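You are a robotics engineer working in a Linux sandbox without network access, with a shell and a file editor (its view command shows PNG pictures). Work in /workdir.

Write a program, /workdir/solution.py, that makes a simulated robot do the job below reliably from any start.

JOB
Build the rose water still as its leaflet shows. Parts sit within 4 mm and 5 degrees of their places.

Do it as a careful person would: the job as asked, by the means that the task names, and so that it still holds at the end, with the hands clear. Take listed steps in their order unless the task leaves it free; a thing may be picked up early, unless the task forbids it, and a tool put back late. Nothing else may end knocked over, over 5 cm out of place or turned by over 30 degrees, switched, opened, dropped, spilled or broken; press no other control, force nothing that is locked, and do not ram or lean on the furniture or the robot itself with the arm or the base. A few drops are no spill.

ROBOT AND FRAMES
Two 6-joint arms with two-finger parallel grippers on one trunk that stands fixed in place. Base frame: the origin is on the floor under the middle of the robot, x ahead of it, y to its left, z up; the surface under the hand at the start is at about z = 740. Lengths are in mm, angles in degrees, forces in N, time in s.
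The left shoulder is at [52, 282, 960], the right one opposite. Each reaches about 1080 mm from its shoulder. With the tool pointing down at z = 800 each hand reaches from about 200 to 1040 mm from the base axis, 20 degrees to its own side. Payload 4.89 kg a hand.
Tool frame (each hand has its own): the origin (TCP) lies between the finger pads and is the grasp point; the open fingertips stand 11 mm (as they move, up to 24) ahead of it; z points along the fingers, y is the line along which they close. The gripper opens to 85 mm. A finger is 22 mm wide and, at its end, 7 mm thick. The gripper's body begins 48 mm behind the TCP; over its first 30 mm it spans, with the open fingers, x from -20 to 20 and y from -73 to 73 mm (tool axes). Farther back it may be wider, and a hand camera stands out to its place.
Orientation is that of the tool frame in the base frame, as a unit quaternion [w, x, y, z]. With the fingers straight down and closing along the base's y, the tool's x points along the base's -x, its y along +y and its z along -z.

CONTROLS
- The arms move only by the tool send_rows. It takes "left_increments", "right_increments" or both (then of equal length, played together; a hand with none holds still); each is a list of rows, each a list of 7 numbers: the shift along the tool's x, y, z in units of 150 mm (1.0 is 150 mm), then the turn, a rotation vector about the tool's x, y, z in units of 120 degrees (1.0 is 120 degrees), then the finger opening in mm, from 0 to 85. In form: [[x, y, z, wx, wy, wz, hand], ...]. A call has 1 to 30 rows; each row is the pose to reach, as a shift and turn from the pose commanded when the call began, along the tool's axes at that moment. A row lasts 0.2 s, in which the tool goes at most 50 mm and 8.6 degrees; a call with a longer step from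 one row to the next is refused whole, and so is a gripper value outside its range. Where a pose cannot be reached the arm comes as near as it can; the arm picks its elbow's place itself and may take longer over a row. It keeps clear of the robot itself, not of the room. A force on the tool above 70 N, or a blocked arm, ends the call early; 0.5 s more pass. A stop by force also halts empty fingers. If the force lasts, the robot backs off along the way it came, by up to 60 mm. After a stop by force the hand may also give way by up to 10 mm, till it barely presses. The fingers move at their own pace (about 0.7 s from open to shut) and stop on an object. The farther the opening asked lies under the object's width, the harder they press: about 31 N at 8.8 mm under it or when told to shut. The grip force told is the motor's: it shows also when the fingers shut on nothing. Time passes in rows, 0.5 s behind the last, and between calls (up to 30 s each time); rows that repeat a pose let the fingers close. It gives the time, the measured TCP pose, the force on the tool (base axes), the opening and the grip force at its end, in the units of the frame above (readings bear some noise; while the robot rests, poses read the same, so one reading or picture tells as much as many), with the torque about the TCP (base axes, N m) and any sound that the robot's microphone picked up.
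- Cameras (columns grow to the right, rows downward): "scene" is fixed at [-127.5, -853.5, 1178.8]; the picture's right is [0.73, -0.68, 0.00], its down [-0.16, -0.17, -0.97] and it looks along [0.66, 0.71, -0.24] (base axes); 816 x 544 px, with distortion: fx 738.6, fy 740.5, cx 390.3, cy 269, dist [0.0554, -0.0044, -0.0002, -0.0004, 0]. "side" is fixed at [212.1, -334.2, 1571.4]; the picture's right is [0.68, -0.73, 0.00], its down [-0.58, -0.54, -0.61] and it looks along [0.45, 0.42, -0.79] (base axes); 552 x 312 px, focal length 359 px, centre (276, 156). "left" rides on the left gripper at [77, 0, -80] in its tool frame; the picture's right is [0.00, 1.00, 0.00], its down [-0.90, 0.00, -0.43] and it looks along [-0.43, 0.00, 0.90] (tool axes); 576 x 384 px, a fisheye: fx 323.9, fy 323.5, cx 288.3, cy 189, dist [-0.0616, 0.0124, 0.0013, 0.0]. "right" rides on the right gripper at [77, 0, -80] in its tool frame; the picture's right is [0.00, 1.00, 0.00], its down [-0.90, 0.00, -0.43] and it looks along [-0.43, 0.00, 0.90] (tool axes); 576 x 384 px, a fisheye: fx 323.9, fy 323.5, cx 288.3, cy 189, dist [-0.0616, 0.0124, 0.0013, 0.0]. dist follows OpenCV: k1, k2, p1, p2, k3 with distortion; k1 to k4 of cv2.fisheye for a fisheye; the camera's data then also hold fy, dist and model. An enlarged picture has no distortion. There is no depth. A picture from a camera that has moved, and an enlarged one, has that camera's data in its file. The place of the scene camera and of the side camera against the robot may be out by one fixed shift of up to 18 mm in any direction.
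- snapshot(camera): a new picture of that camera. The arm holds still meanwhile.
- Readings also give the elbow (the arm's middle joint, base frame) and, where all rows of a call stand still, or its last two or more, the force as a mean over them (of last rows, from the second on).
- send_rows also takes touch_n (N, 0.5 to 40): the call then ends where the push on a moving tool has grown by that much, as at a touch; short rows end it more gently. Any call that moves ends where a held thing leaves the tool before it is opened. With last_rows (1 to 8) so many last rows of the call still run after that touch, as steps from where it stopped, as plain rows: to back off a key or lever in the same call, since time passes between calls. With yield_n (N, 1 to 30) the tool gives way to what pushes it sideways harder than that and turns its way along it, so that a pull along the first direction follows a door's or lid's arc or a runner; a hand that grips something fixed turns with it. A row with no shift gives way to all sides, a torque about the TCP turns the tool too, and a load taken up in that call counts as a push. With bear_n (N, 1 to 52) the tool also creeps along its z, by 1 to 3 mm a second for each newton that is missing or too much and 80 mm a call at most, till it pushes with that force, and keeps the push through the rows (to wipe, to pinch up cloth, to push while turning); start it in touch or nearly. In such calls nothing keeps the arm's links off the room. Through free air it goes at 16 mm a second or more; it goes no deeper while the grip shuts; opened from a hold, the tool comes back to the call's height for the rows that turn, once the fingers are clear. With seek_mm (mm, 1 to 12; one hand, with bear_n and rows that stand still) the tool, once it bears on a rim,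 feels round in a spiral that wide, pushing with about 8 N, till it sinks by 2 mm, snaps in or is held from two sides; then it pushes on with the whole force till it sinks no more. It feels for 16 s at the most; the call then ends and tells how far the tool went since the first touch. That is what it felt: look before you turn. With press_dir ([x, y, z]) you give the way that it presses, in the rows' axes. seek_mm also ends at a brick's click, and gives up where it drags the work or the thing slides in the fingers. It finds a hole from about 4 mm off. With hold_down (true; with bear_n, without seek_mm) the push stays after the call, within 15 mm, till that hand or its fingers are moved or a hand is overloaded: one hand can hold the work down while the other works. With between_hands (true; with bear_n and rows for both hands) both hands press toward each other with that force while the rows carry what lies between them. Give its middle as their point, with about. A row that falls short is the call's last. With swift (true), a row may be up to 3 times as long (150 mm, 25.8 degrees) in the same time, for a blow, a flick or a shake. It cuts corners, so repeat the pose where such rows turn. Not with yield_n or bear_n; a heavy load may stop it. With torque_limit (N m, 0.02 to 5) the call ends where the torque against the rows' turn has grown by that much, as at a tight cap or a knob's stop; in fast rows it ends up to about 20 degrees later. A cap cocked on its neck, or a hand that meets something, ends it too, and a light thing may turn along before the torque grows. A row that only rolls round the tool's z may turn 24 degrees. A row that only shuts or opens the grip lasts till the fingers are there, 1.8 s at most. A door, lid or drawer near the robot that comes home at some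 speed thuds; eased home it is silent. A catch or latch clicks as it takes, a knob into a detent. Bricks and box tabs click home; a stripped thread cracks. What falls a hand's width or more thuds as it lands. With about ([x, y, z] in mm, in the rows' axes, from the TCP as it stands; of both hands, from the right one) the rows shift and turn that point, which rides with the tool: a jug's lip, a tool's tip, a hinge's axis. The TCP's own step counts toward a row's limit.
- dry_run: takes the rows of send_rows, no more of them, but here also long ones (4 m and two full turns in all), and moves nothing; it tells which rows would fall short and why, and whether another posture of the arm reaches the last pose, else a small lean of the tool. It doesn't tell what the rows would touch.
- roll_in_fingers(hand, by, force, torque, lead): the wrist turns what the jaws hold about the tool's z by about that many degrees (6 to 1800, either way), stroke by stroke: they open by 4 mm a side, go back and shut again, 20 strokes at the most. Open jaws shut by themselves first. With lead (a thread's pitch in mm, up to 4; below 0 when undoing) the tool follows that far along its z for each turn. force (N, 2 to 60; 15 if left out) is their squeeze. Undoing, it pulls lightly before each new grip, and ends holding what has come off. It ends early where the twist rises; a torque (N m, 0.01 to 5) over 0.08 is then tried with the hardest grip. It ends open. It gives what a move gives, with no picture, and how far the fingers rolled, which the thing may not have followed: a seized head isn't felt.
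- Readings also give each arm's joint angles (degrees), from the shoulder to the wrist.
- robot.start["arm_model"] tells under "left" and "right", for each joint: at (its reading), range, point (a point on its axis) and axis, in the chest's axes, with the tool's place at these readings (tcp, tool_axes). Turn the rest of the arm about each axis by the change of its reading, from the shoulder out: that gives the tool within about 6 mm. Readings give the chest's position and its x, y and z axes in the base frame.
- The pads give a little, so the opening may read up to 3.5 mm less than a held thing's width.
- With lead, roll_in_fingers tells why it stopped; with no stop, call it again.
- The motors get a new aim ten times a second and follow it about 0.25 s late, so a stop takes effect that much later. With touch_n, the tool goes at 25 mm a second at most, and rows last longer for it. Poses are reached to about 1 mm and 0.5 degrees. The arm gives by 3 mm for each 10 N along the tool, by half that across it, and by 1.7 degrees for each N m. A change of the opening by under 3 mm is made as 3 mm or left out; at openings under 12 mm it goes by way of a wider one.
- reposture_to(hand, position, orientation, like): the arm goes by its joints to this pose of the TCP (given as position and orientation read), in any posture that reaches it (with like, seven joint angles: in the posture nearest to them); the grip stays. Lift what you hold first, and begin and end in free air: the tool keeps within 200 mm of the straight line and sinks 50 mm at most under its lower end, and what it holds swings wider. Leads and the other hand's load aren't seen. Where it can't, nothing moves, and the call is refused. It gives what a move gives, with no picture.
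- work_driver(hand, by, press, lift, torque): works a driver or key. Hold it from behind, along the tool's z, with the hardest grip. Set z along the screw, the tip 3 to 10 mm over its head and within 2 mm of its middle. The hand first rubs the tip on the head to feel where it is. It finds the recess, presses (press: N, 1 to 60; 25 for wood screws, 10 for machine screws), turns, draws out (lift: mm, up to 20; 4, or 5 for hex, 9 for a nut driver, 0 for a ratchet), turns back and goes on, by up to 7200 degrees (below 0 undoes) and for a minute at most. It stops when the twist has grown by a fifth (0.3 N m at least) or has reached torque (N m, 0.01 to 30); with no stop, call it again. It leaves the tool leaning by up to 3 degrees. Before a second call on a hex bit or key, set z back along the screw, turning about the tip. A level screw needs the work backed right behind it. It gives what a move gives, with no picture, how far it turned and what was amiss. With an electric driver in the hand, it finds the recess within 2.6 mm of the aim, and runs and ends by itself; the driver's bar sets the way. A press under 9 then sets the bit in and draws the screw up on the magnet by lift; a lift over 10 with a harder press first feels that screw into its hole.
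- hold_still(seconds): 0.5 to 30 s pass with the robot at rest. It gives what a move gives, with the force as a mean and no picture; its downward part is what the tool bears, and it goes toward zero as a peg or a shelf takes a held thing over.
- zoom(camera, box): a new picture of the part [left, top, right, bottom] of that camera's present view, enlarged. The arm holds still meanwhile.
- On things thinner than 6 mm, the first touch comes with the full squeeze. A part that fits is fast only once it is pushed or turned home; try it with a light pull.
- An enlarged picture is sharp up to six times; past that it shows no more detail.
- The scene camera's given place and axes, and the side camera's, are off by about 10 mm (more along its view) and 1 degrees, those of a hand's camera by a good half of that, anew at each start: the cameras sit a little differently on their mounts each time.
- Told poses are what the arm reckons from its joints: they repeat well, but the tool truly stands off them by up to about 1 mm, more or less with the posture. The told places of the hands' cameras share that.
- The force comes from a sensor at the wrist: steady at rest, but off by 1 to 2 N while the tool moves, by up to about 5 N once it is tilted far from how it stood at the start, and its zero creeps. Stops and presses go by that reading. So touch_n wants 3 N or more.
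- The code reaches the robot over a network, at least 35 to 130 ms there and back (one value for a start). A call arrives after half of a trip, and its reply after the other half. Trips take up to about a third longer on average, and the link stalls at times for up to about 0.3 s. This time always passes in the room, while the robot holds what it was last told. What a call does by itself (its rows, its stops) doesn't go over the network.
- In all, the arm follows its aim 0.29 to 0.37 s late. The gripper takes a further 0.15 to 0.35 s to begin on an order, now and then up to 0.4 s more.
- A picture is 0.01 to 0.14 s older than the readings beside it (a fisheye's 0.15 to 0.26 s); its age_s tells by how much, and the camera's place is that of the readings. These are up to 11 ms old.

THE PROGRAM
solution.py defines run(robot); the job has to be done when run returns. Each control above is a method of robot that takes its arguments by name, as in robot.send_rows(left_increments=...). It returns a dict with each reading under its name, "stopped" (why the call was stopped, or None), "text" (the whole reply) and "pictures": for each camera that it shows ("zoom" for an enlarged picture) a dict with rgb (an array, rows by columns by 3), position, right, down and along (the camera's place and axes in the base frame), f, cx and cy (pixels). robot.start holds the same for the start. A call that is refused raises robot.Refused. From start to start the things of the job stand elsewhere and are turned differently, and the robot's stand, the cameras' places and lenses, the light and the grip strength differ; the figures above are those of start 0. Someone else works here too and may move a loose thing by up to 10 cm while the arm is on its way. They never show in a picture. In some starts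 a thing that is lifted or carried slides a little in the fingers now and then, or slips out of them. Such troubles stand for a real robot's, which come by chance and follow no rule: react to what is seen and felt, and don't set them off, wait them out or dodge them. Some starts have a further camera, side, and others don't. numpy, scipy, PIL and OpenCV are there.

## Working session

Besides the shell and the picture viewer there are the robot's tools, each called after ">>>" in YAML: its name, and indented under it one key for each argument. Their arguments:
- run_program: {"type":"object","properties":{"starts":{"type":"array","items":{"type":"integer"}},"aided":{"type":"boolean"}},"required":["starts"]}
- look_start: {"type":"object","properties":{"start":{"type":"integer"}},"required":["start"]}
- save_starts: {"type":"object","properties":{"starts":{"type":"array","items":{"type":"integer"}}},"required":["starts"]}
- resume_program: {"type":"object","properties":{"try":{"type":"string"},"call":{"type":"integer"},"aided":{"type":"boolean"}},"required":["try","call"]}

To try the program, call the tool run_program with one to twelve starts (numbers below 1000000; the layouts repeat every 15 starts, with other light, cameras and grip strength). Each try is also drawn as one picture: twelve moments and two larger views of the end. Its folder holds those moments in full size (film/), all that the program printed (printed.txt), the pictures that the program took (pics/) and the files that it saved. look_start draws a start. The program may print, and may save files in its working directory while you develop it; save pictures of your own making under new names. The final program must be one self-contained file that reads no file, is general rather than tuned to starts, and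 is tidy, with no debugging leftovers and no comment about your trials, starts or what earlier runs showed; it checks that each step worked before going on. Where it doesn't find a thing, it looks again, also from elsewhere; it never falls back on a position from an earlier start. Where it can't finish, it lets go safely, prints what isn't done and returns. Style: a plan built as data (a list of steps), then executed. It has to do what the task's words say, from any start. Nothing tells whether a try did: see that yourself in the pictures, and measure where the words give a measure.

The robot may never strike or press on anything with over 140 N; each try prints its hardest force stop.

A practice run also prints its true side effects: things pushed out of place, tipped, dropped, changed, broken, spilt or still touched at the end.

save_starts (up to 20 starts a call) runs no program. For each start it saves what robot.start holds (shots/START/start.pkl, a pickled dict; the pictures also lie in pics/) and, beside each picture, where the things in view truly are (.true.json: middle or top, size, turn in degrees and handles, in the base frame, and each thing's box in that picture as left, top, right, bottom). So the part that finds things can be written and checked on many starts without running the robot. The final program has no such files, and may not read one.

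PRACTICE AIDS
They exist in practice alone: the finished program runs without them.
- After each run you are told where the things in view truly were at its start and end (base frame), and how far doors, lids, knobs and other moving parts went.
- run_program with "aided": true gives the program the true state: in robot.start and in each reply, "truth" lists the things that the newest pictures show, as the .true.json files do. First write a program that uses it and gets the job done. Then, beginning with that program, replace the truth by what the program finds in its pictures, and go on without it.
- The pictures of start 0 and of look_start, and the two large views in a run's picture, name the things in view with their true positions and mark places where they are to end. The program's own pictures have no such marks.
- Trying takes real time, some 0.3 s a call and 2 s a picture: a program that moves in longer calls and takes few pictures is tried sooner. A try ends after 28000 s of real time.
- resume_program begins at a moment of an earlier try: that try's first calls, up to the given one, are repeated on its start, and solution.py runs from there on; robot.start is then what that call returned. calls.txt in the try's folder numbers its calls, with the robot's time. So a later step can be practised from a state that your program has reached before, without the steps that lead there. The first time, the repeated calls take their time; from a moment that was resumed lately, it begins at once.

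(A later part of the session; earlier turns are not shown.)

>>> run_program:
  starts: [14,18,19,16]
  aided: true

```text
start 14: the program ran to its end; ended at 744 s after 335 calls; force stops 0; side effects: none; picture: runs/014_start14/film.png
truly, at the start (base frame, mm): still base middle [878.0, -5.0, 798.0], turned 68.0 degrees; boiler middle [743.0, 215.0, 772.0], turned -112.0 degrees; column middle [614.0, 257.0, 764.0], turned 35.0 degrees; petal basket middle [860.0, 321.0, 765.0], turned 75.0 degrees; dome middle [710.0, 107.0, 769.0], turned 89.0 degrees; flask middle [617.0, -25.0, 767.0], turned 88.0 degrees; funnel middle [796.0, -198.0, 755.0], turned 64.0 degrees; cooler shelf middle [792.0, -341.0, 756.0], turned -86.0 degrees; cooler cup middle [1009.0, -326.0, 768.0], turned 102.0 degrees; cooling coil middle [899.0, -193.0, 804.0], turned -82.0 degrees; thermometer middle [644.0, -177.0, 750.0], turned 26.0 degrees; swan neck middle [979.0, 305.0, 798.0], turned -86.0 degrees; shelf rest middle [792.0, -341.0, 746.0], turned -86.0 degrees; coil block middle [903.0, -221.0, 761.0], turned -82.0 degrees
truly, at the end (base frame, mm): still base middle [878.0, -5.0, 798.0], turned 68.0 degrees; boiler middle [856.0, -62.0, 800.0], turned -142.0 degrees; column middle [856.0, -62.0, 849.0], turned 5.0 degrees; petal basket middle [856.0, -63.0, 861.0], turned 60.0 degrees; dome middle [857.0, -63.0, 894.0], turned 74.0 degrees; flask middle [904.0, 59.0, 781.0], turned 104.0 degrees; funnel middle [904.0, 58.0, 812.0], turned 78.0 degrees; cooler shelf middle [904.0, 58.0, 844.0], turned -112.0 degrees; cooler cup middle [903.0, 58.0, 869.0], turned 117.0 degrees; cooling coil middle [903.0, 58.0, 873.0], turned -51.0 degrees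; thermometer middle [856.0, -63.0, 950.0], turned 105.0 degrees; swan neck middle [880.0, -2.0, 931.0], turned 69.0 degrees
The still is built.

start 18: the program ran to its end; ended at 177 s after 75 calls; force stops 0; side effects: none; picture: runs/014_start18/film.png
truly, at the start (base frame, mm): still base middle [875.0, 139.0, 798.0], turned -88.0 degrees; boiler middle [725.0, 301.0, 772.0], turned -96.0 degrees; column middle [842.0, 363.0, 764.0], turned 9.0 degrees; petal basket middle [883.0, 537.0, 765.0], turned -63.0 degrees; dome middle [793.0, 466.0, 769.0], turned -101.0 degrees; flask middle [657.0, -30.0, 767.0], turned -126.0 degrees; funnel middle [706.0, 78.0, 755.0], turned 7.0 degrees; cooler shelf middle [805.0, -199.0, 756.0], turned -101.0 degrees; cooler cup middle [613.0, 58.0, 768.0], turned -84.0 degrees; cooling coil middle [916.0, -78.0, 804.0], turned -88.0 degrees; thermometer middle [711.0, 161.0, 750.0], turned -130.0 degrees; swan neck middle [991.0, 449.0, 798.0], turned -90.0 degrees; shelf rest middle [805.0, -199.0, 746.0], turned -101.0 degrees; coil block middle [917.0, -106.0, 761.0], turned -88.0 degrees
truly, at the end (base frame, mm): still base middle [875.0, 139.0, 798.0], turned -88.0 degrees; boiler middle [874.0, 201.0, 801.0], turned -96.0 degrees; column middle [842.0, 363.0, 764.0], turned 9.0 degrees; petal basket middle [883.0, 537.0, 765.0], turned -63.0 degrees; dome middle [793.0, 466.0, 769.0], turned -101.0 degrees; flask middle [621.0, -17.0, 760.0], turned -108.0 degrees; funnel middle [706.0, 78.0, 755.0], turned 7.0 degrees; cooler shelf middle [805.0, -199.0, 756.0], turned -101.0 degrees; cooler cup middle [613.0, 58.0, 768.0], turned -84.0 degrees; cooling coil middle [916.0, -78.0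, 804.0], turned -88.0 degrees; thermometer middle [711.0, 161.0, 750.0], turned -130.0 degrees; swan neck middle [991.0, 449.0, 798.0], turned -90.0 degrees; shelf rest middle [805.0, -199.0, 746.0], turned -101.0 degrees; coil block middle [917.0, -106.0, 761.0], turned -88.0 degrees; tray middle [720.0, -635.0, 754.0], turned -90.0 degrees
Setback: the flask slipped out of the fingers.
Traceback (most recent call last):
  File "solution.py", line 1933, in run
    try: _orig(_Robot(robot))
         ~~~~~^^^^^^^^^^^^^^^
  File "solution.py", line 1819, in run
    builder.build(PLAN)
    ~~~~~~~~~~~~~^^^^^^
  File "solution.py", line 1798, in build
    self.advance(step)
    ~~~~~~~~~~~~^^^^^^
  File "solution.py", line 1782, in advance
    self.recover(step)
    ~~~~~~~~~~~~^^^^^^
  File "solution.py", line 1771, in recover
    self.locate(name, hints=[] if last is None else [last] + [goal] * (1 < apart(shape, last, goal) < 80))
                                                             ~~~~~~~^~~~~~~~~~~~~~~~~~~~~~~~~~~~~~~~~~~~~
TypeError: can't multiply sequence by non-int of type 'numpy.bool'
Traceback (most recent call last):
  File "solution.py", line 1933, in run
    try: _orig(_Robot(robot))
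         ~~~~~^^^^^^^^^^^^^^^
  File "solution.py", line 1819, in run
    builder.build(PLAN)
    ~~~~~~~~~~~~~^^^^^^
  File "solution.py", line 1798, in build
    self.advance(step)
    ~~~~~~~~~~~~^^^^^^
  File "solution.py", line 1782, in advance
    self.recover(step)
    ~~~~~~~~~~~~^^^^^^
  File "solution.py", line 1771, in recover
    self.locate(name, hints=[] if last is None else [last] + [goal] * (1 < apart(shape, last, goal) < 80))
                                                             ~~~~~~~^~~~~~~~~~~~~~~~~~~~~~~~~~~~~~~~~~~~~
TypeError: can't multiply sequence by non-int of type 'numpy.bool'

start 19: the program ran to its end; ended at 242 s after 101 calls; force stops 0; side effects: none; picture: runs/014_start19/film.png
truly, at the start (base frame, mm): still base middle [763.0, 44.0, 798.0], turned 175.0 degrees; boiler middle [694.0, 271.0, 772.0], turned 69.0 degrees; column middle [635.0, 402.0, 764.0], turned -84.0 degrees; petal basket middle [915.0, 191.0, 765.0], turned -92.0 degrees; dome middle [816.0, 429.0, 769.0], turned -15.0 degrees; flask middle [544.0, -181.0, 767.0], turned 153.0 degrees; funnel middle [770.0, -198.0, 755.0], turned 157.0 degrees; cooler shelf middle [772.0, -301.0, 756.0], turned -57.0 degrees; cooler cup middle [776.0, -102.0, 768.0], turned -142.0 degrees; cooling coil middle [869.0, -115.0, 804.0], turned -83.0 degrees; thermometer middle [917.0, -240.0, 750.0], turned -15.0 degrees; swan neck middle [931.0, 355.0, 798.0], turned -85.0 degrees; drive gear middle [765.0, 595.0, 774.0], turned -90.0 degrees; neck block middle [933.0, 340.0, 765.0], turned -85.0 degrees; shelf rest middle [772.0, -301.0, 746.0], turned -57.0 degrees; end cap middle [690.0, 665.0, 747.0], turned -90.0 degrees
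truly, at the end (base frame, mm): still base middle [763.0, 44.0, 798.0], turned 175.0 degrees; boiler middle [825.0, 38.0, 801.0], turned 54.0 degrees; column middle [698.0, 226.0, 764.0], turned -98.0 degrees; petal basket middle [915.0, 191.0, 765.0], turned -92.0 degrees; dome middle [816.0, 429.0, 769.0], turned -15.0 degrees; flask middle [696.0, 50.0, 782.0], turned -162.0 degrees; funnel middle [770.0, -198.0, 755.0], turned 157.0 degrees; cooler shelf middle [772.0, -301.0, 756.0], turned -57.0 degrees; cooler cup middle [776.0, -102.0, 768.0], turned -142.0 degrees; cooling coil middle [869.0, -115.0, 804.0], turned -83.0 degrees; thermometer middle [917.0, -240.0, 750.0], turned -15.0 degrees; swan neck middle [931.0, 355.0, 798.0], turned -85.0 degrees; neck block middle [933.0, 340.0, 765.0], turned -85.0 degrees; coil block middle [872.0, -143.0, 761.0], turned -83.0 degrees; still leaflet middle [1105.0, 37.0, 873.0], turned -93.0 degrees; tray middle [670.0, -735.0, 754.0], turned -90.0 degrees
Setback: the column slipped out of the fingers.
Traceback (most recent call last):
  File "solution.py", line 1933, in run
    try: _orig(_Robot(robot))
         ~~~~~^^^^^^^^^^^^^^^
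  File "solution.py", line 1819, in run
    builder.build(PLAN)
    ~~~~~~~~~~~~~^^^^^^
  File "solution.py", line 1798, in build
    self.advance(step)
    ~~~~~~~~~~~~^^^^^^
  File "solution.py", line 1782, in advance
    self.recover(step)
    ~~~~~~~~~~~~^^^^^^
  File "solution.py", line 1771, in recover
    self.locate(name, hints=[] if last is None else [last] + [goal] * (1 < apart(shape, last, goal) < 80))
                                                             ~~~~~~~^~~~~~~~~~~~~~~~~~~~~~~~~~~~~~~~~~~~~
TypeError: can't multiply sequence by non-int of type 'numpy.bool'
Traceback (most recent call last):
  File "solution.py", line 1933, in run
    try: _orig(_Robot(robot))
         ~~~~~^^^^^^^^^^^^^^^
  File "solution.py", line 1819, in run
    builder.build(PLAN)
    ~~~~~~~~~~~~~^^^^^^
  File "solution.py", line 1798, in build
    self.advance(step)
    ~~~~~~~~~~~~^^^^^^
  File "solution.py", line 1782, in advance
    self.recover(step)
    ~~~~~~~~~~~~^^^^^^
  File "solution.py", line 1771, in recover
    self.locate(name, hints=[] if last is None else [last] + [goal] * (1 < apart(shape, last, goal) < 80))
                                                             ~~~~~~~^~~~~~~~~~~~~~~~~~~~~~~~~~~~~~~~~~~~~
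TypeError: can't multiply sequence by non-int of type 'numpy.bool'

start 16: the program ran to its end; ended at 129 s after 52 calls; force stops 0; side effects: none; picture: runs/014_start16/film.png
truly, at the start (base frame, mm): still base middle [619.0, -12.0, 798.0], turned -88.0 degrees; boiler middle [524.0, 226.0, 772.0], turned 16.0 degrees; column middle [388.0, 299.0, 764.0], turned -59.0 degrees; petal basket middle [909.0, 219.0, 765.0], turned 144.0 degrees; dome middle [691.0, 401.0, 769.0], turned 66.0 degrees; flask middle [418.0, 29.0, 767.0], turned -21.0 degrees; funnel middle [493.0, -87.0, 755.0], turned -71.0 degrees; cooler shelf middle [679.0, -386.0, 756.0], turned -121.0 degrees; cooler cup middle [415.0, -151.0, 768.0], turned -44.0 degrees; cooling coil middle [708.0, -227.0, 804.0], turned -57.0 degrees; thermometer middle [549.0, -377.0, 750.0], turned -167.0 degrees; swan neck middle [687.0, 259.0, 798.0], turned -87.0 degrees; coil block middle [723.0, -251.0, 761.0], turned -57.0 degrees; neck block middle [687.0, 244.0, 765.0], turned -87.0 degrees; shelf rest middle [679.0, -386.0, 746.0], turned -121.0 degrees; still leaflet middle [903.0, -111.0, 873.0], turned -94.0 degrees
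truly, at the end (base frame, mm): still base middle [619.0, -12.0, 798.0], turned -88.0 degrees; boiler middle [605.0, 233.0, 773.0], turned 18.0 degrees; column middle [388.0, 299.0, 764.0], turned -59.0 degrees; petal basket middle [909.0, 219.0, 765.0], turned 144.0 degrees; dome middle [691.0, 401.0, 769.0], turned 66.0 degrees; flask middle [418.0, 29.0, 767.0], turned -21.0 degrees; funnel middle [493.0, -87.0, 755.0], turned -71.0 degrees; cooler shelf middle [679.0, -386.0, 756.0], turned -121.0 degrees; cooler cup middle [415.0, -151.0, 768.0], turned -44.0 degrees; cooling coil middle [708.0, -227.0, 804.0], turned -57.0 degrees; thermometer middle [549.0, -377.0, 750.0], turned -167.0 degrees; swan neck middle [687.0, 259.0, 798.0], turned -87.0 degrees; neck block middle [687.0, 244.0, 765.0], turned -87.0 degrees; drive gear middle [565.0, 545.0, 774.0], turned -90.0 degrees; tray middle [470.0, -785.0, 754.0], turned -90.0 degrees; crank handle middle [640.0, 585.0, 755.0], turned -90.0 degrees
Setback: the boiler is not where it was seen.
Traceback (most recent call last):
  File "solution.py", line 1933, in run
    try: _orig(_Robot(robot))
         ~~~~~^^^^^^^^^^^^^^^
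  File "solution.py", line 1819, in run
    builder.build(PLAN)
    ~~~~~~~~~~~~~^^^^^^
  File "solution.py", line 1798, in build
    self.advance(step)
    ~~~~~~~~~~~~^^^^^^
  File "solution.py", line 1782, in advance
    self.recover(step)
    ~~~~~~~~~~~~^^^^^^
  File "solution.py", line 1771, in recover
    self.locate(name, hints=[] if last is None else [last] + [goal] * (1 < apart(shape, last, goal) < 80))
                                                             ~~~~~~~^~~~~~~~~~~~~~~~~~~~~~~~~~~~~~~~~~~~~
TypeError: can't multiply sequence by non-int of type 'numpy.bool'
Traceback (most recent call last):
  File "solution.py", line 1933, in run
    try: _orig(_Robot(robot))
         ~~~~~^^^^^^^^^^^^^^^
  File "solution.py", line 1819, in run
    builder.build(PLAN)
    ~~~~~~~~~~~~~^^^^^^
  File "solution.py", line 1798, in build
    self.advance(step)
    ~~~~~~~~~~~~^^^^^^
  File "solution.py", line 1782, in advance
    self.recover(step)
    ~~~~~~~~~~~~^^^^^^
  File "solution.py", line 1771, in recover
    self.locate(name, hints=[] if last is None else [last] + [goal] * (1 < apart(shape, last, goal) < 80))
                                                             ~~~~~~~^~~~~~~~~~~~~~~~~~~~~~~~~~~~~~~~~~~~~
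TypeError: can't multiply sequence by non-int of type 'numpy.bool'
```

```bash
cd /workdir && wc -l src/*.py && cat src/i_job.py
```

```text
   16 src/a_head.py
  134 src/b_kin.py
  109 src/c_arm.py
  201 src/d_shapes.py
  170 src/e_kit.py
  242 src/f_view.py
  253 src/g_find.py
  210 src/h_plan.py
  489 src/i_job.py
 1824 total


# ---------------------------------------------------------------------------------------------------- moving

class Setback(Exception):
    """Something did not go as planned."""


class BadHold(Setback):
    """The held part has to be put down and taken anew."""


def expect(condition, complaint, kind=Setback):
    if not condition:
        raise kind(complaint)


class Mover:
    """Moves the hands through free air. One works while the other waits at the side."""

    def __init__(self, robot):
        self.robot, self.scene = robot, Scene()
        self.arms = [Arm(robot, hand) for hand in ("left", "right")]

    def move(self, arm, goal):
        if not alike(arm.aim, goal, 1.5, 0.8):
            tools = Space(self.scene).route(arm, goal)
            expect(tools is not None, f"no free way for the {arm.hand} hand")
            arrived = arm.follow(tools, Arm.STEADY if arm.load else Arm.FAST)
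            self.check_hold(arm)
            expect(arrived, f"the {arm.hand} hand was stopped on its way")

    def park(self, arm):
        self.move(arm, downward(450, 650 * arm.linkage.side, 1100))

    def travel(self, arm, goal):
        for other in self.arms:
            if other is not arm:
                self.park(other)
        self.move(arm, goal)

    def hover(self, arm, tool):
        """The pose, back along the fingers, from which the hand comes to a tool pose."""
        tools = backed(tool, HOVERS)
        fine = (arm.linkage.solve(tools)[1] > 5) & (Space(self.scene).arm_room(arm, tools) > 2)
        return tools[np.argmax(fine) if fine.any() else -1]

    def check_hold(self, arm):
        if arm.load and arm.width < arm.opening + 2:
            name = arm.load.name
            self.scene.last_seen[name], arm.load = arm.tool @ arm.load.frame, None
            raise Setback(f"the {name} slipped out of the fingers")


# ---------------------------------------------------------------------------------------------------- looking

SURVEY_HEIGHT = 1090.0
# Where the left hand looks over the table from (x, y, yaw, lean); the right hand mirrors it.
STATIONS = [(480, 420, 0, 0), (760, 440, 10, 0), (700, 150, 90, 0), (560, 250, -10, 25), (720, 330, -90, 0),
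            (780, 110, -10, 0), (470, 100, 0, -5)]
MORE_STATIONS = [(420, 260, 20, -15), (600, 500, 60, 0), (880, 420, 10, 15), (880, 200, -10, 15), (620, 20, 45, 0),
                 (600, 300, -50, 0)]
# How a hand may be turned to look at a spot, and the line of sight that passes its fingers.
LOOKOUTS = np.array([downward(0, 0, 0, yaw, lean) for lean in (0, 15, -15, 30, 45)
                     for yaw in (0, 30, -30, 60, -60, 90, -90)])
SIGHT = unit([-0.25, 0, 0.97])
PAD_BOX = [168, 144, 408, 384]
# How well the edges in a close view have to support a thing that is expected there, and one that is searched for.
EXPECTED, CONVINCING = 0.26, 0.38


class Watcher(Mover):
    """Finds things with the hand cameras."""

    def __init__(self, robot):
        super().__init__(robot)
        self.cameras = {arm: Camera(robot.start["pictures"][arm.hand], arm) for arm in self.arms}

    def zoom(self, arm, box):
        return View(self.robot.zoom(camera=arm.hand, box=box)["pictures"]["zoom"], arm)

    def close_view(self, arm, things):
        """An enlarged picture that holds the (shape, frame) things."""
        arm.rest()
        self.check_hold(arm)
        camera = self.cameras[arm].at(arm.tool)
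        at = camera.project(np.vstack([carry(frame, shape.points[::7]) for shape, frame in things]))
        at = np.clip(at, 0, camera.size)
        size = np.clip(np.ptp(at, axis=0).max() + 50, 96, camera.size.min())
        corner = np.clip((at.min(axis=0) + at.max(axis=0) - size) / 2, 0, camera.size - size)
        return self.zoom(arm, [int(edge) for edge in (*corner, *(corner + size))])

    def wide_views(self, arm, tools):
        views = []
        for tool in tools:
            self.travel(arm, tool)
            views.append(Wide(self.robot.snapshot(camera=arm.hand)["pictures"][arm.hand], arm, arm.load))
        return views

    def tour(self, arm, stations):
        side = arm.linkage.side
        tools = np.array([downward(x, y * side, SURVEY_HEIGHT, yaw * side, lean) for x, y, yaw, lean in stations])
        return self.wide_views(arm, tools[(arm.linkage.solve(tools)[1] > 3) & (Space(self.scene).room(arm, tools) > 20)])

    def nearer_first(self, point):
        return sorted(self.arms, key=lambda arm: -arm.linkage.side * point[1])

    def lookouts(self, name, point, distance, count):
        """An arm and some poses from which its camera sees a point of a thing from different sides."""
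        tools = shifted(LOOKOUTS, point - carry(LOOKOUTS, [CAMERA + distance * SIGHT])[:, 0])
        tools, space = tools[~Space(self.scene, name).unseen(point, tools)], Space(self.scene)
        for arm in self.nearer_first(point) if len(tools) else []:
            fine = tools[(arm.linkage.solve(tools)[1] > PLAY) & (space.room(arm, tools) > 20)]
            if len(fine) >= count:
                return arm, fine[scattered(carry(fine, [CAMERA])[:, 0], count)]
        return None, []

    def survey(self):
        """Finds the kit, and with it how the cameras sit on the hands."""
        scene, wide, pads = self.scene, [], []
        for arm in self.arms:
            arm.glide(shifted(arm.aim, max(SURVEY_HEIGHT - arm.aim[2, 3], 0) * UP))
        for arm in self.arms:
            wide += self.tour(arm, STATIONS)
            for opening in (50, 20):
                arm.set_opening(opening)
                pads.append(self.zoom(arm, PAD_BOX))
            arm.set_opening(85)
            calibrate_on_pads(arm, [view for view in wide + pads if view.arm is arm])
        for names, least in (["base"], 0.12), (LAID_OUT, 0.3):
            scene.search(wide, names, least)
            scene.calibrate(self.arms, wide)
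        scene.search(wide, LAID_OUT, 0.24)
        scene.search(wide, ["leaflet"], 0.1)
        for part in STANDS:
            scene.add_stand(wide, part)
        scene.map_clutter(wide)
        for name in ["base", *GRIPS]:
            with contextlib.suppress(Setback):
                if name not in scene.frames:
                    self.locate(name, wide)
        scene.laid_out = dict(scene.frames)

    def inspect(self, name, guesses):
        """Takes close looks from two sides at a spot where a thing may be, and gives the best fit of some guesses."""
        shape, views = SHAPES[name], []
        points = carry(guesses[0], shape.points)
        arm, tools = self.lookouts(name, [*points[:, :2].mean(axis=0), points[:, 2].max()], 150 + 1.6 * shape.radius, 2)
        for tool in tools:
            self.travel(arm, tool)
            views.append(self.close_view(arm, [(shape, guess) for guess in guesses]))
        fits = [Fit(guesses[0], 0.0, 0)]
        for guess in guesses if views else []:
            spreads = [loose_spread(name, guess, 3, 5)] + [(3, 3, 4, 6, 6, 6)] * (name != "base")
            fits.append(best_fit(shape, guess, views, self.scene.placed(name), spreads))
        return max(fits, key=lambda found: found.support)

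    def search_rounds(self, name, views):
        """Ever more views in which to look for a thing, each time with the area to search."""
        last = self.scene.last_seen.get(name, np.eye(4))[:3, 3]
        if views:
            yield views, AREA
        elif name in self.scene.last_seen:
            views = self.wide_views(*self.lookouts(name, [*last[:2], self.scene.table + 30], 340, 5))
            if views:
                yield views, (last[:2] - 200, last[:2] + 200)
        for stations, arm in itertools.product((MORE_STATIONS, STATIONS), self.nearer_first(last)):
            views = [*views[-14:], *self.tour(arm, stations)]
            yield views, AREA

    def likely_spots(self, name, views):
        """Ever more spots where a thing may be, each with the views that show it and some guesses of its frame."""
        scene, shape = self.scene, SHAPES[name]
        for views, area in self.search_rounds(name, views):
            finds = scene.finds(Evidence(views, scene.placed(name), scene.table, area), [name])
            guesses = [find.frame for find in finds if find.quality > 0.06]
            for _ in range(3):
                here = [frame for frame in guesses if apart(shape, guesses[0], frame) < 35]
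                guesses = [frame for frame in guesses if apart(shape, guesses[0], frame) >= 35]
                if here:
                    yield views, here[:6]

    def locate(self, name, views=(), hints=()):
        """Looks closely at the frames hinted at, and then at each likely spot, till a thing is found."""
        for views, guesses in itertools.chain([((), [hint]) for hint in hints], self.likely_spots(name, views)):
            found = self.inspect(name, guesses)
            if found.support > (EXPECTED if name == "base" else CONVINCING):
                self.scene.put(name, found.frame)
                if name in STANDS:
                    self.scene.add_stand(views, name)
                self.scene.clear_clutter()
                return
        raise Setback(f"the {name} is nowhere to be seen")

    def sight_part(self, arm, name, shift):
        """Takes a close look at a loose part and notes exactly where it is."""
        shape, frame = SHAPES[name], self.scene.frames[name]
        spreads = [loose_spread(name, frame, size, size) for size in (1.5, shift)]
        found = best_fit(shape, frame, [self.close_view(arm, [(shape, frame)])], self.scene.placed(name), spreads)
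        if found.support < EXPECTED:
            self.scene.forget(name)
            raise Setback(f"the {name} is not where it was seen")
        self.scene.put(name, found.frame)

    def sight_load(self, arm, *beside):
        """Notes how the held part sits in the fingers, from a view that also holds the things beside. Gives the view
        and whether it showed the part."""
        view = self.close_view(arm, [*held(arm.load, arm.tool), *beside])
        pads = backed(view.tool, PAD_DEPTH - fingertip(arm.width))
        spreads = (0.8, 0.3, 0.8, 0.4, 1, 0.4), (2, 0.4, 2.5, 1.5, 4, 1), (4, 0.5, 5, 3, 12, 2)
        found = best_fit(*held(arm.load, view.tool)[0], [view], self.scene.placed(), spreads, pads)
        if found.support > EXPECTED:
            arm.load = arm.load._replace(frame=inverse(view.tool) @ found.frame)
        return view, found.support > EXPECTED

    def sight_seats(self, arm, step, view):
        """Notes exactly where the still and the step's seats are."""
        scene, load = self.scene, held(arm.load, view.tool)
        found = best_fit(SHAPES["base"], scene.frames["base"], [view], scene.placed("base") + load,
                         [(1, 1, 0, 0, 0, 0.4), (5, 5, 0, 0, 0, 3)], riders=scene.riders())
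        if found.support < EXPECTED:
            scene.last_seen["base"] = scene.frames["base"]
            self.locate("base")
            raise Setback("the still was not where it had been seen")
        scene.put("base", found.frame)
        for seat in {joint.seat for joint in step.joints} - {"base"}:
            found = fit(SHAPES[seat], scene.frames[seat], [view], scene.placed(seat) + load, (0.7, 0.7, 0, 0, 0, 0))
            scene.put(seat, found.frame)

    def sight_fitted(self, arm, name):
        """Looks whether a part is in its place, and tells how far above it."""
        shape, frame = SHAPES[name], self.scene.frames[name]
        spreads = (0.7, 0.7, 0.7, 0.5, 0.5, 0), (2, 2, 3, 4, 4, 0)
        found = best_fit(shape, frame, [self.close_view(arm, [(shape, frame)])], self.scene.placed(name), spreads)
        if found.support < CONVINCING or apart(shape, frame, found.frame) > 3.5:
            second = self.inspect(name, [frame, shifted(frame, 8 * UP)])
            found = second if second.count else found
        if found.support < EXPECTED:
            self.scene.forget(name)
            raise Setback(f"the {name} is not in its place")
        return (carry(found.frame, [shape.middle]) - carry(frame, [shape.middle]))[0, 2]

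    def vantage(self, arm, step, hover):
        """The pose near the hover from which the camera sees most of the step's seats."""
        scene = self.scene
        offsets = np.array(list(itertools.product((0, -25, 25, -50, 50), (0, -25, 25, -50, 50), (0, 20))), float)
        tools = shifted(hover, offsets)
        fine = (arm.linkage.solve(tools)[1] > 5) & (Space(scene).room(arm, tools) > 10)
        fine[0] = True
        counts = np.ones((len(tools), len(step.joints)))
        for i, (j, joint) in itertools.product(np.flatnonzero(fine), enumerate(step.joints)):
            frame = scene.frames[joint.seat]
            points = self.cameras[arm].at(tools[i]).outline(SHAPES[joint.seat], frame, scene.placed(joint.seat))[0]
            counts[i, j] += np.sum(np.linalg.norm(points - carry(frame, [joint.seat_point]), axis=1) < 55)
        scores = (counts / counts.max(axis=0)).min(axis=1) - np.linalg.norm(offsets, axis=1) / 200
        return tools[np.argmax(np.where(fine, scores, -np.inf))]


# ---------------------------------------------------------------------------------------------------- the job

TRIES = 9
# The push at which a part is taken to bear, the most that the grip passes on, and the push that sends a part home.
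TOUCH_FORCE, GRIP_FORCE, HOME_FORCE = 8.0, 16.0, 50.0


class Builder(Watcher):
    """Takes the parts up and fits them."""

    def grasp(self, arm, name, grip):
        arm.set_opening(grip.width - 10)
        expect(-4 < arm.width - grip.width < 2.5, f"the fingers did not close on the {name} as they should")

    def pick(self, name, option):
        arm, scene, hold = option.arm, self.scene, option.turn @ option.grip.tool
        planned = scene.frames[name] @ hold
        arm.set_opening(reaching(option.grip))
        self.travel(arm, self.hover(arm, planned))
        self.sight_part(arm, name, 6)
        expect(alike(planned, scene.frames[name] @ hold, 8, 8), f"the {name} has moved")
        above = self.hover(arm, scene.frames[name] @ hold)
        try:
            expect(arm.glide(above) and arm.feel(scene.frames[name] @ hold), f"the hand met something by the {name}")
            self.sight_part(arm, name, 4)
            if not alike(arm.aim, scene.frames[name] @ hold, 1.2, 1.5):
                expect(arm.feel(scene.frames[name] @ hold), f"the hand met something by the {name}")
            self.grasp(arm, name, option.grip)
        except Setback:
            arm.set_opening(reaching(option.grip))
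            arm.glide(above, Arm.SLOW)
            if name in scene.frames:
                scene.forget(name)
            raise
        arm.load = Load(name, inverse(hold), scene.frames.pop(name))
        lifted = arm.glide(shifted(arm.aim, Space(scene).lift(name, arm.load.origin) * UP), Arm.SLOW)
        self.check_hold(arm)
        expect(lifted, f"the {name} does not come free")

    def hand_over(self, giver, handover):
        """Passes the held part to the other hand."""
        name, taker = giver.load.name, handover.arm
        self.travel(giver, handover.frame @ inverse(giver.load.frame))
        self.sight_load(giver)
        tool = giver.tool @ giver.load.frame @ handover.grip.tool
        taker.set_opening(reaching(handover.grip))
        self.move(taker, aside(taker, tool)[1])
        leaver = taker
        try:
            expect(taker.glide(aside(taker, tool)[0]) and taker.feel(tool), f"the hand met something by the {name}")
            self.grasp(taker, name, handover.grip)
            leaver, giver.load, taker.load = giver, None, giver.load._replace(frame=inverse(handover.grip.tool))
        finally:
            leaver.set_opening(reaching(handover.grip))
            for way_out in aside(leaver, leaver.aim):
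                leaver.glide(way_out, Arm.SLOW)

    def orient(self, arm, frames):
        """Of some frames for the held part, and of its turns that look the same, those that suit the arm best."""
        name, grip, space = arm.load.name, Grip(inverse(arm.load.frame), arm.width, 0), Space(self.scene)
        ways = [(space.options([arm], name, frame, [grip], releasing, 0.5)[0], frame) for frame in frames]
        option, frame = min(ways, key=lambda way: way[0].cost)
        expect(np.isfinite(option.cost), f"the {name} cannot be put there as it is held", BadHold)
        return frame, option.turn

    def lower(self, arm, frame, slack):
        """Lowers the held part into a frame till it bears, and tells how far above the frame it stopped."""
        tool = frame @ inverse(arm.load.frame)
        arm.feel(shifted(tool, -slack * UP), 2.0, TOUCH_FORCE, shifted(tool, (arm.aim - tool)[2, 3] * UP))
        arm.let_off()
        self.check_hold(arm)
        return arm.tool[2, 3] - tool[2, 3]

    def release(self, arm, frame):
        self.scene.put(arm.load.name, frame)
        arm.load = None
        arm.set_opening(arm.width + 11)
        arm.glide(self.hover(arm, arm.aim), Arm.SLOW)

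    def put_down(self, arm, frames):
        """Puts the held part down in the handiest of some frames."""
        frame = np.matmul(*self.orient(arm, frames))
        above = shifted(frame, (Space(self.scene).lift(arm.load.name, frame) + 8) * UP)
        self.travel(arm, above @ inverse(arm.load.frame))
        self.sight_load(arm)
        self.move(arm, above @ inverse(arm.load.frame))
        self.lower(arm, frame, 10)
        self.release(arm, frame)

    def put_away(self, arm):
        """Puts the held part down on the table, or else back where it came from."""
        try:
            self.put_down(arm, resting_places(self.scene, arm.load.name))
        except BadHold:
            self.put_down(arm, [arm.load.origin])

    def insert(self, arm, step):
        """Fits the held part to the still and lets go. Tells how far short of its place it stands."""
        scene, name = self.scene, step.part
        goal, about = self.orient(arm, [scene.goal(step)])
        lift = Space(scene).lift(name, goal @ about) * UP

        def hover():
            return shifted(scene.goal(step) @ about, lift) @ inverse(arm.load.frame)

        for _ in range(3):
            before = hover()
            self.travel(arm, self.vantage(arm, step, before))
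            view, shown = self.sight_load(arm, (SHAPES[name], scene.goal(step)))
            expect(shown, f"the {name} sits askew in the fingers", BadHold)
            self.sight_seats(arm, step, view)
            if alike(before, hover(), 4, 4):
                break
        self.move(arm, hover())
        short = self.lower(arm, scene.goal(step) @ about, 6)
        if not -5 < short < max(step.depth - 2, 3.5):
            arm.glide(hover(), Arm.SLOW)
            raise Setback(f"the {name} did not meet its seat as it should")
        home = arm.tool[2, 3] - short
        if short > 1.5:
            arm.press(home, GRIP_FORCE)
            self.check_hold(arm)
        short = arm.tool[2, 3] - home
        self.release(arm, scene.goal(step) @ about)
        scene.fitted.append(name)
        return short

    def push_home(self, arm, name, short):
        """Presses with the fingertips on the top of a part that stands short of its place; tells how short it stays."""
        start, axes = arm.aim, arm.aim[:3, :3]
        arm.set_opening(GRIPS[name][0].width - 11)
        top = carry(self.scene.frames[name], [SHAPES[name].points[:, 2].max() * UP])[0]
        corner = (-6 * np.clip(axes[2, 0] / 0.1, -1, 1), 0, fingertip(arm.opening) - 5)
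        tool = pose(top + 5 * UP - axes @ corner, axes)
        above = shifted(tool, (short + 8) * UP)
        if arm.feel(above):
            arm.feel(shifted(tool, -4 * UP), 2.0, TOUCH_FORCE)
            arm.press(tool[2, 3] - 4, HOME_FORCE)
            short = arm.tool[2, 3] - tool[2, 3]
            arm.glide(above, Arm.SLOW)
        arm.glide(start, Arm.SLOW)
        return short

    def secure(self, arm, name, short):
        """Sees to it that a part that was let go so far short of its place ends in its place."""
        above = arm.aim
        for _ in range(3):
            felt_home = False
            if short > 1.5:
                self.travel(arm, above)
                felt_home = abs(self.push_home(arm, name, short)) < 2
            short = self.sight_fitted(arm, name)
            if short < 3 or felt_home:
                return
        self.scene.forget(name)
        raise Setback(f"the {name} does not go home")

    def take(self, step):
        """Takes the step's part up. Gives the arm that can fit it, or None where it was only brought to a stopover."""
        move = plan_move(self.scene, self.arms, step.part, self.scene.goal(step))
        if not np.isfinite(move.cost):
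            self.scene.forget(step.part)
            raise Setback(f"the {step.part} cannot be reached")
        arm = move.pick.arm
        self.pick(step.part, move.pick)
        for handover in move.handovers:
            self.hand_over(arm, handover)
            arm = handover.arm
        if move.stopover is None:
            return arm
        self.put_down(arm, [move.stopover])
        return None

    def recover(self, step):
        """Finds the step's part again, which may also have fallen into its place."""
        scene, name, shape, goal = self.scene, step.part, SHAPES[step.part], self.scene.goal(step)
        last = scene.last_seen.get(name)
        self.locate(name, hints=[] if last is None else [last] + [goal] * (1 < apart(shape, last, goal) < 80))
        if any(alike(goal @ about, scene.frames[name], 2.5, 9) for about in SYMMETRY[name]):
            scene.put(name, goal)
            scene.fitted.append(name)

    def advance(self, step):
        """Does what is next to do for a step: finds its part, or takes and fits it."""
        arm = next((arm for arm in self.arms if arm.load), None)
        if "base" not in self.scene.frames:
            self.locate("base")
        if not arm and step.part not in self.scene.frames:
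            self.recover(step)
        if step.part not in self.scene.fitted:
            arm = arm or self.take(step)
        try:
            if arm:
                self.secure(arm, step.part, self.insert(arm, step))
        except BadHold:
            self.put_away(arm)
            raise

    def build(self, plan):
        self.survey()
        for step in plan:
            for attempt in range(TRIES):
                self.scene.doubt = max(attempt - 2, 0) / 2
                try:
                    self.advance(step)
                except (Setback, self.robot.Refused) as setback:
                    print(f"Setback: {setback}.")
                if step.part in self.scene.fitted:
                    break
            expect(step.part in self.scene.fitted, f"the {step.part} could not be fitted")

    def withdraw(self):
        """Puts down what the hands still hold and takes them out of the way."""
        for arm in self.arms:
            try:
                if arm.load:
                    self.put_away(arm)
                self.park(arm)
            except (Setback, self.robot.Refused) as trouble:
                print(f"While withdrawing: {trouble}.")


def run(robot):
    builder = Builder(robot)
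    try:
        builder.build(PLAN)
    except (Setback, robot.Refused) as trouble:
        print(f"Cannot go on: {trouble}.")
    builder.withdraw()
    left = [step.part for step in PLAN if step.part not in builder.scene.fitted]
    print(f"Not fitted: {', '.join(left)}." if left else "The still is built.")
```

```bash
cd /workdir && cat src/a_head.py src/b_kin.py src/c_arm.py
```

```text
"""Build the rose water still with two arms, guided by the hand cameras.

Lengths are in mm. Angles are in degrees unless a name says otherwise. A pose is a 4 x 4 matrix in the base frame.
"""
import contextlib
import copy
import functools
import itertools
from collections import namedtuple

import cv2
import numpy as np
from scipy import ndimage, optimize
from scipy.spatial import cKDTree
from scipy.spatial.transform import Rotation


# ---------------------------------------------------------------------------------------------------- poses

UP = np.array([0.0, 0.0, 1.0])


def unit(v):
    v = np.asarray(v, float)
    return v / np.maximum(np.linalg.norm(v, axis=-1, keepdims=True), 1e-9)


def turn(vector):
    """The rotation matrix (or matrices) of a rotation vector in degrees."""
    return Rotation.from_rotvec(np.asarray(vector, float), degrees=True).as_matrix()


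def turn_vector(matrix):
    return Rotation.from_matrix(matrix).as_rotvec(degrees=True)


def pose(position=(0, 0, 0), rotation=np.eye(3)):
    """A pose, or a stack of poses where the arguments are stacks."""
    position, rotation = np.asarray(position, float), np.asarray(rotation, float)
    out = np.zeros(np.broadcast_shapes(position.shape[:-1], rotation.shape[:-2]) + (4, 4))
    out[..., :3, :3], out[..., :3, 3], out[..., 3, 3] = rotation, position, 1
    return out


def spin(angle):
    """The pose (or poses) that turns about z."""
    return pose(rotation=turn(np.multiply.outer(angle, UP)))


def inverse(frame):
    back = np.swapaxes(frame[..., :3, :3], -1, -2)
    return pose(-(back @ frame[..., :3, 3:])[..., 0], back)


def carry(frame, points):
    """Points given in a frame (or in each of a stack of frames), in the frame's parent."""
    return np.asarray(points, float) @ np.swapaxes(frame[..., :3, :3], -1, -2) + frame[..., None, :3, 3]


def shifted(frame, by):
    return pose(frame[..., :3, 3] + by, frame[..., :3, :3])


def frame_from(position, z, y):
    """The pose with this z axis whose y axis is nearest to the one given."""
    z = unit(z)
    x = unit(np.cross(y, z))
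    return pose(position, np.stack(np.broadcast_arrays(x, np.cross(z, x), z), axis=-1))


def heading(frame):
    return np.degrees(np.arctan2(frame[1, 0], frame[0, 0]))


def angle_between(a, b):
    return np.degrees(np.arccos(np.clip(np.sum(unit(a) * unit(b), axis=-1), -1, 1)))


def alike(first, second, distance, angle):
    """Whether two poses are within a distance and an angle of each other."""
    step = inverse(first) @ second
    return np.linalg.norm(step[:3, 3]) < distance and np.linalg.norm(turn_vector(step[:3, :3])) < angle


def sweep(start, end, step=12.0, step_angle=4.0, long_way=False):
    """Poses after start up to end: a straight line, a turn about the vertical and the least tilt that remains."""
    x, y, z, w = Rotation.from_matrix(end[:3, :3] @ start[:3, :3].T).as_quat()
    twist = (np.degrees(2 * np.arctan2(z, w)) + 180) % 360 - 180
    if long_way:
        twist -= np.copysign(360, twist)
    tilt = turn_vector(turn(-twist * UP) @ end[:3, :3] @ start[:3, :3].T)
    way = end[:3, 3] - start[:3, 3]
    count = int(np.ceil(max(np.linalg.norm(way) / step, np.hypot(twist, np.linalg.norm(tilt)) / step_angle, 1)))
    share = np.arange(1, count + 1)[:, None] / count
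    return pose(start[:3, 3] + share * way, turn(share * twist * UP) @ turn(share * tilt) @ start[:3, :3])


# ---------------------------------------------------------------------------------------------------- the arms

class Linkage:
    """The kinematics of one arm in its elbow-up posture, measured off the robot's own arm model."""

    JOINT_MARGIN = 2.0
    ELBOW_BEND = 8.0, 152.0
    WRIST_LEAN = 22.0, 158.0

    def __init__(self, start, hand):
        model = start["arm_model"][hand]
        point, axis = np.array(model["point"]), np.array(model["axis"])
        self.side = 1 if hand == "left" else -1
        self.root = point[0] + np.array(start["chest position"])
        self.upper = np.linalg.norm(np.cross(point[3] - point[1], axis[1]))
        self.fore = np.linalg.norm(np.cross(point[4] - point[3], axis[1]))
        self.offset = abs((point[5] - point[0]) @ axis[1])
        self.wrist = abs((point[6] - point[5]) @ axis[5])
        self.reach = abs((np.array(model["tcp"]) - point[5]) @ axis[6])
        self.limits = np.array(model["range"], float)[[0, 1, 3, 4, 5, 6]]
        self.limits[2], self.limits[4] = self.ELBOW_BEND, self.WRIST_LEAN

    def solve(self, tools):
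        """For a stack of tool poses: the joint angles, the least room to a joint limit, and the joints' places."""
        x, z = tools[:, :3, 0], tools[:, :3, 2]
        centre = tools[:, :3, 3] - self.reach * z
        way = centre - self.root
        sideways = np.clip(self.offset / np.hypot(way[:, 0], way[:, 1]), -1, 1)
        swing = np.arctan2(way[:, 1], way[:, 0]) + self.side * np.arcsin(sideways)
        ahead = np.stack([np.cos(swing), np.sin(swing), 0 * swing], axis=1)
        across = np.cross(UP, ahead)
        link = unit(np.cross(z, across))
        way = way - self.wrist * link
        far, high = np.sum(way * ahead, axis=1), way[:, 2]
        cosine = (far ** 2 + high ** 2 - self.upper ** 2 - self.fore ** 2) / (2 * self.upper * self.fore)
        bend = np.arccos(np.clip(cosine, -1, 1))
        lift = np.arctan2(far, high) - np.arctan2(self.fore * np.sin(bend), self.upper + self.fore * np.cos(bend))
        pitch = lift + bend + np.arctan2(link[:, 2], np.sum(link * ahead, axis=1))
        pitch = (pitch + np.radians(77)) % (2 * np.pi) - np.radians(77)
        lean = np.arccos(np.clip(-self.side * np.sum(z * across, axis=1), -1, 1))
        roll = self.side * np.arctan2(np.sum(np.cross(link, x) * z, axis=1), -np.sum(link * x, axis=1))
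        angles = np.degrees(np.stack([-self.side * swing, lift, bend, pitch, lean, roll], axis=1))
        room = np.minimum(angles - self.limits[:, 0], self.limits[:, 1] - angles).min(axis=1) - self.JOINT_MARGIN
        elbow = self.root + self.upper * (np.sin(lift)[:, None] * ahead + np.cos(lift)[:, None] * UP)
        knuckle = centre - self.wrist * link
        places = np.stack([elbow, knuckle + self.side * self.offset * across, knuckle, centre], axis=1)
        return angles, room, places

    def follows(self, tools):
        """Whether the arm can go through these poses one after the other."""
        angles, room, _ = self.solve(tools)
        return room.min() > 0 and (len(tools) < 2 or np.abs(np.diff(angles, axis=0)).max() < 25)


class Arm:
    """Drives one arm and keeps track of its commanded pose."""

    FAST, STEADY, SLOW = (44.0, 8.0), (28.0, 6.0), (10.0, 2.5)

    def __init__(self, robot, hand):
        self.robot, self.hand = robot, hand
        self.linkage = Linkage(robot.start, hand)
        self.reading = robot.start
        self.aim = self.tool
        self.opening = 85.0
        self.mount = np.eye(4)
        self.load = None

    @property
    def tool(self):
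        w, x, y, z = self.reading[self.hand + "_orientation"]
        return pose(self.reading[self.hand + "_position"], Rotation.from_quat([x, y, z, w]).as_matrix())

    @property
    def width(self):
        return float(np.clip(self.reading[self.hand + "_width"], 0, 85))

    @property
    def force(self):
        return np.array(self.reading[self.hand + "_contact_force"], float)

    def play(self, tools, rest, **options):
        """Plays the poses as the rows of one call and tells whether it ran to its end."""
        steps = inverse(self.aim) @ tools
        rows = np.column_stack([steps[:, :3, 3] / 150, turn_vector(steps[:, :3, :3]) / 120,
                                np.full(len(steps), self.opening)]).tolist()
        self.reading = self.robot.send_rows(**{self.hand + "_increments": rows + rows[-1:] * rest}, **options)
        self.aim = self.tool if self.reading["stopped"] else tools[-1]
        return not self.reading["stopped"]

    def send(self, tools):
        """Plays the poses in free air, makes up a small miss, and tells whether the hand got to the last of them."""
        goal = tools[-1]
        for _ in range(2):
            if not self.play(tools, 2):
                return False
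            if not self.is_at(goal, 1.2, 0.7):
                self.rest()
            if self.is_at(goal, 2.0, 1.0) or not self.is_at(goal, 15.0, 5.0):
                break
            tools = sweep(self.aim, goal, 5.0, 2.0)
        return self.is_at(goal, 3.5, 1.5)

    def rest(self):
        self.reading = self.robot.hold_still(seconds=0.6)
        self.aim = self.tool

    def is_at(self, tool, distance, angle):
        return alike(tool, self.tool, distance, angle)

    def follow(self, tools, pace):
        """Goes along closely spaced poses, starting and ending gently."""
        tools = np.concatenate([self.aim[None], tools])
        steps = inverse(tools[:-1]) @ tools[1:]
        cost = np.maximum(np.linalg.norm(steps[:, :3, 3], axis=1) / pace[0],
                          np.linalg.norm(turn_vector(steps[:, :3, :3]), axis=1) / pace[1])
        done = np.concatenate([[0], np.cumsum(cost + 1e-6)])
        calls = int(np.ceil(done[-1] / 22))
        for call in range(calls):
            speeds = next(s for s in map(self.ramp, itertools.count(1)) if s.sum() >= done[-1] / calls)
            at = np.interp((call + np.cumsum(speeds) / speeds.sum()) * done[-1] / calls, done, np.arange(len(done)))
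            index = np.minimum(at.astype(int), len(steps) - 1)
            share = (at - index)[:, None]
            part = pose(share * steps[index, :3, 3], turn(share * turn_vector(steps[index, :3, :3])))
            if not self.send(tools[index] @ part):
                return False
        return True

    @staticmethod
    def ramp(count):
        rows = np.arange(count)
        return np.minimum(0.3 * (1 + np.minimum(rows, rows[::-1])), 1)

    def glide(self, tool, pace=STEADY):
        return self.follow(sweep(self.aim, tool), pace)

    def feel(self, tool, step=4.0, force=4.0, start=None):
        """Goes straight to a pose but stops at a touch; tells whether it got there."""
        tools = sweep(self.aim if start is None else start, tool, step, 2.0)
        return all(self.play(tools[i:i + 28], 1, touch_n=force) for i in range(0, len(tools), 28))

    def press(self, height, force):
        """Pushes straight down, ever harder, till the TCP is at a height or the force is reached, and lets off."""
        idle = self.force
        while self.tool[2, 3] > height and (self.force - idle)[2] < force and self.tool[2, 3] - self.aim[2, 3] < force:
            give = np.clip(0.12 * (self.force - idle), -1, 1)
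            if not self.play(shifted(self.aim, (give[0], give[1], -2.0))[None], 1):
                break
        self.let_off()

    def let_off(self):
        """Takes the aim back to where the hand stands."""
        lead = self.tool[:3, 3] - self.aim[:3, 3]
        if np.linalg.norm(lead) > 1:
            self.play(sweep(self.aim, shifted(self.aim, lead), 6.0), 1)

    def set_opening(self, opening):
        opening = float(np.clip(opening, 0, 85))
        if opening != self.opening:
            self.opening = opening
            self.play(self.aim[None], 3)
```

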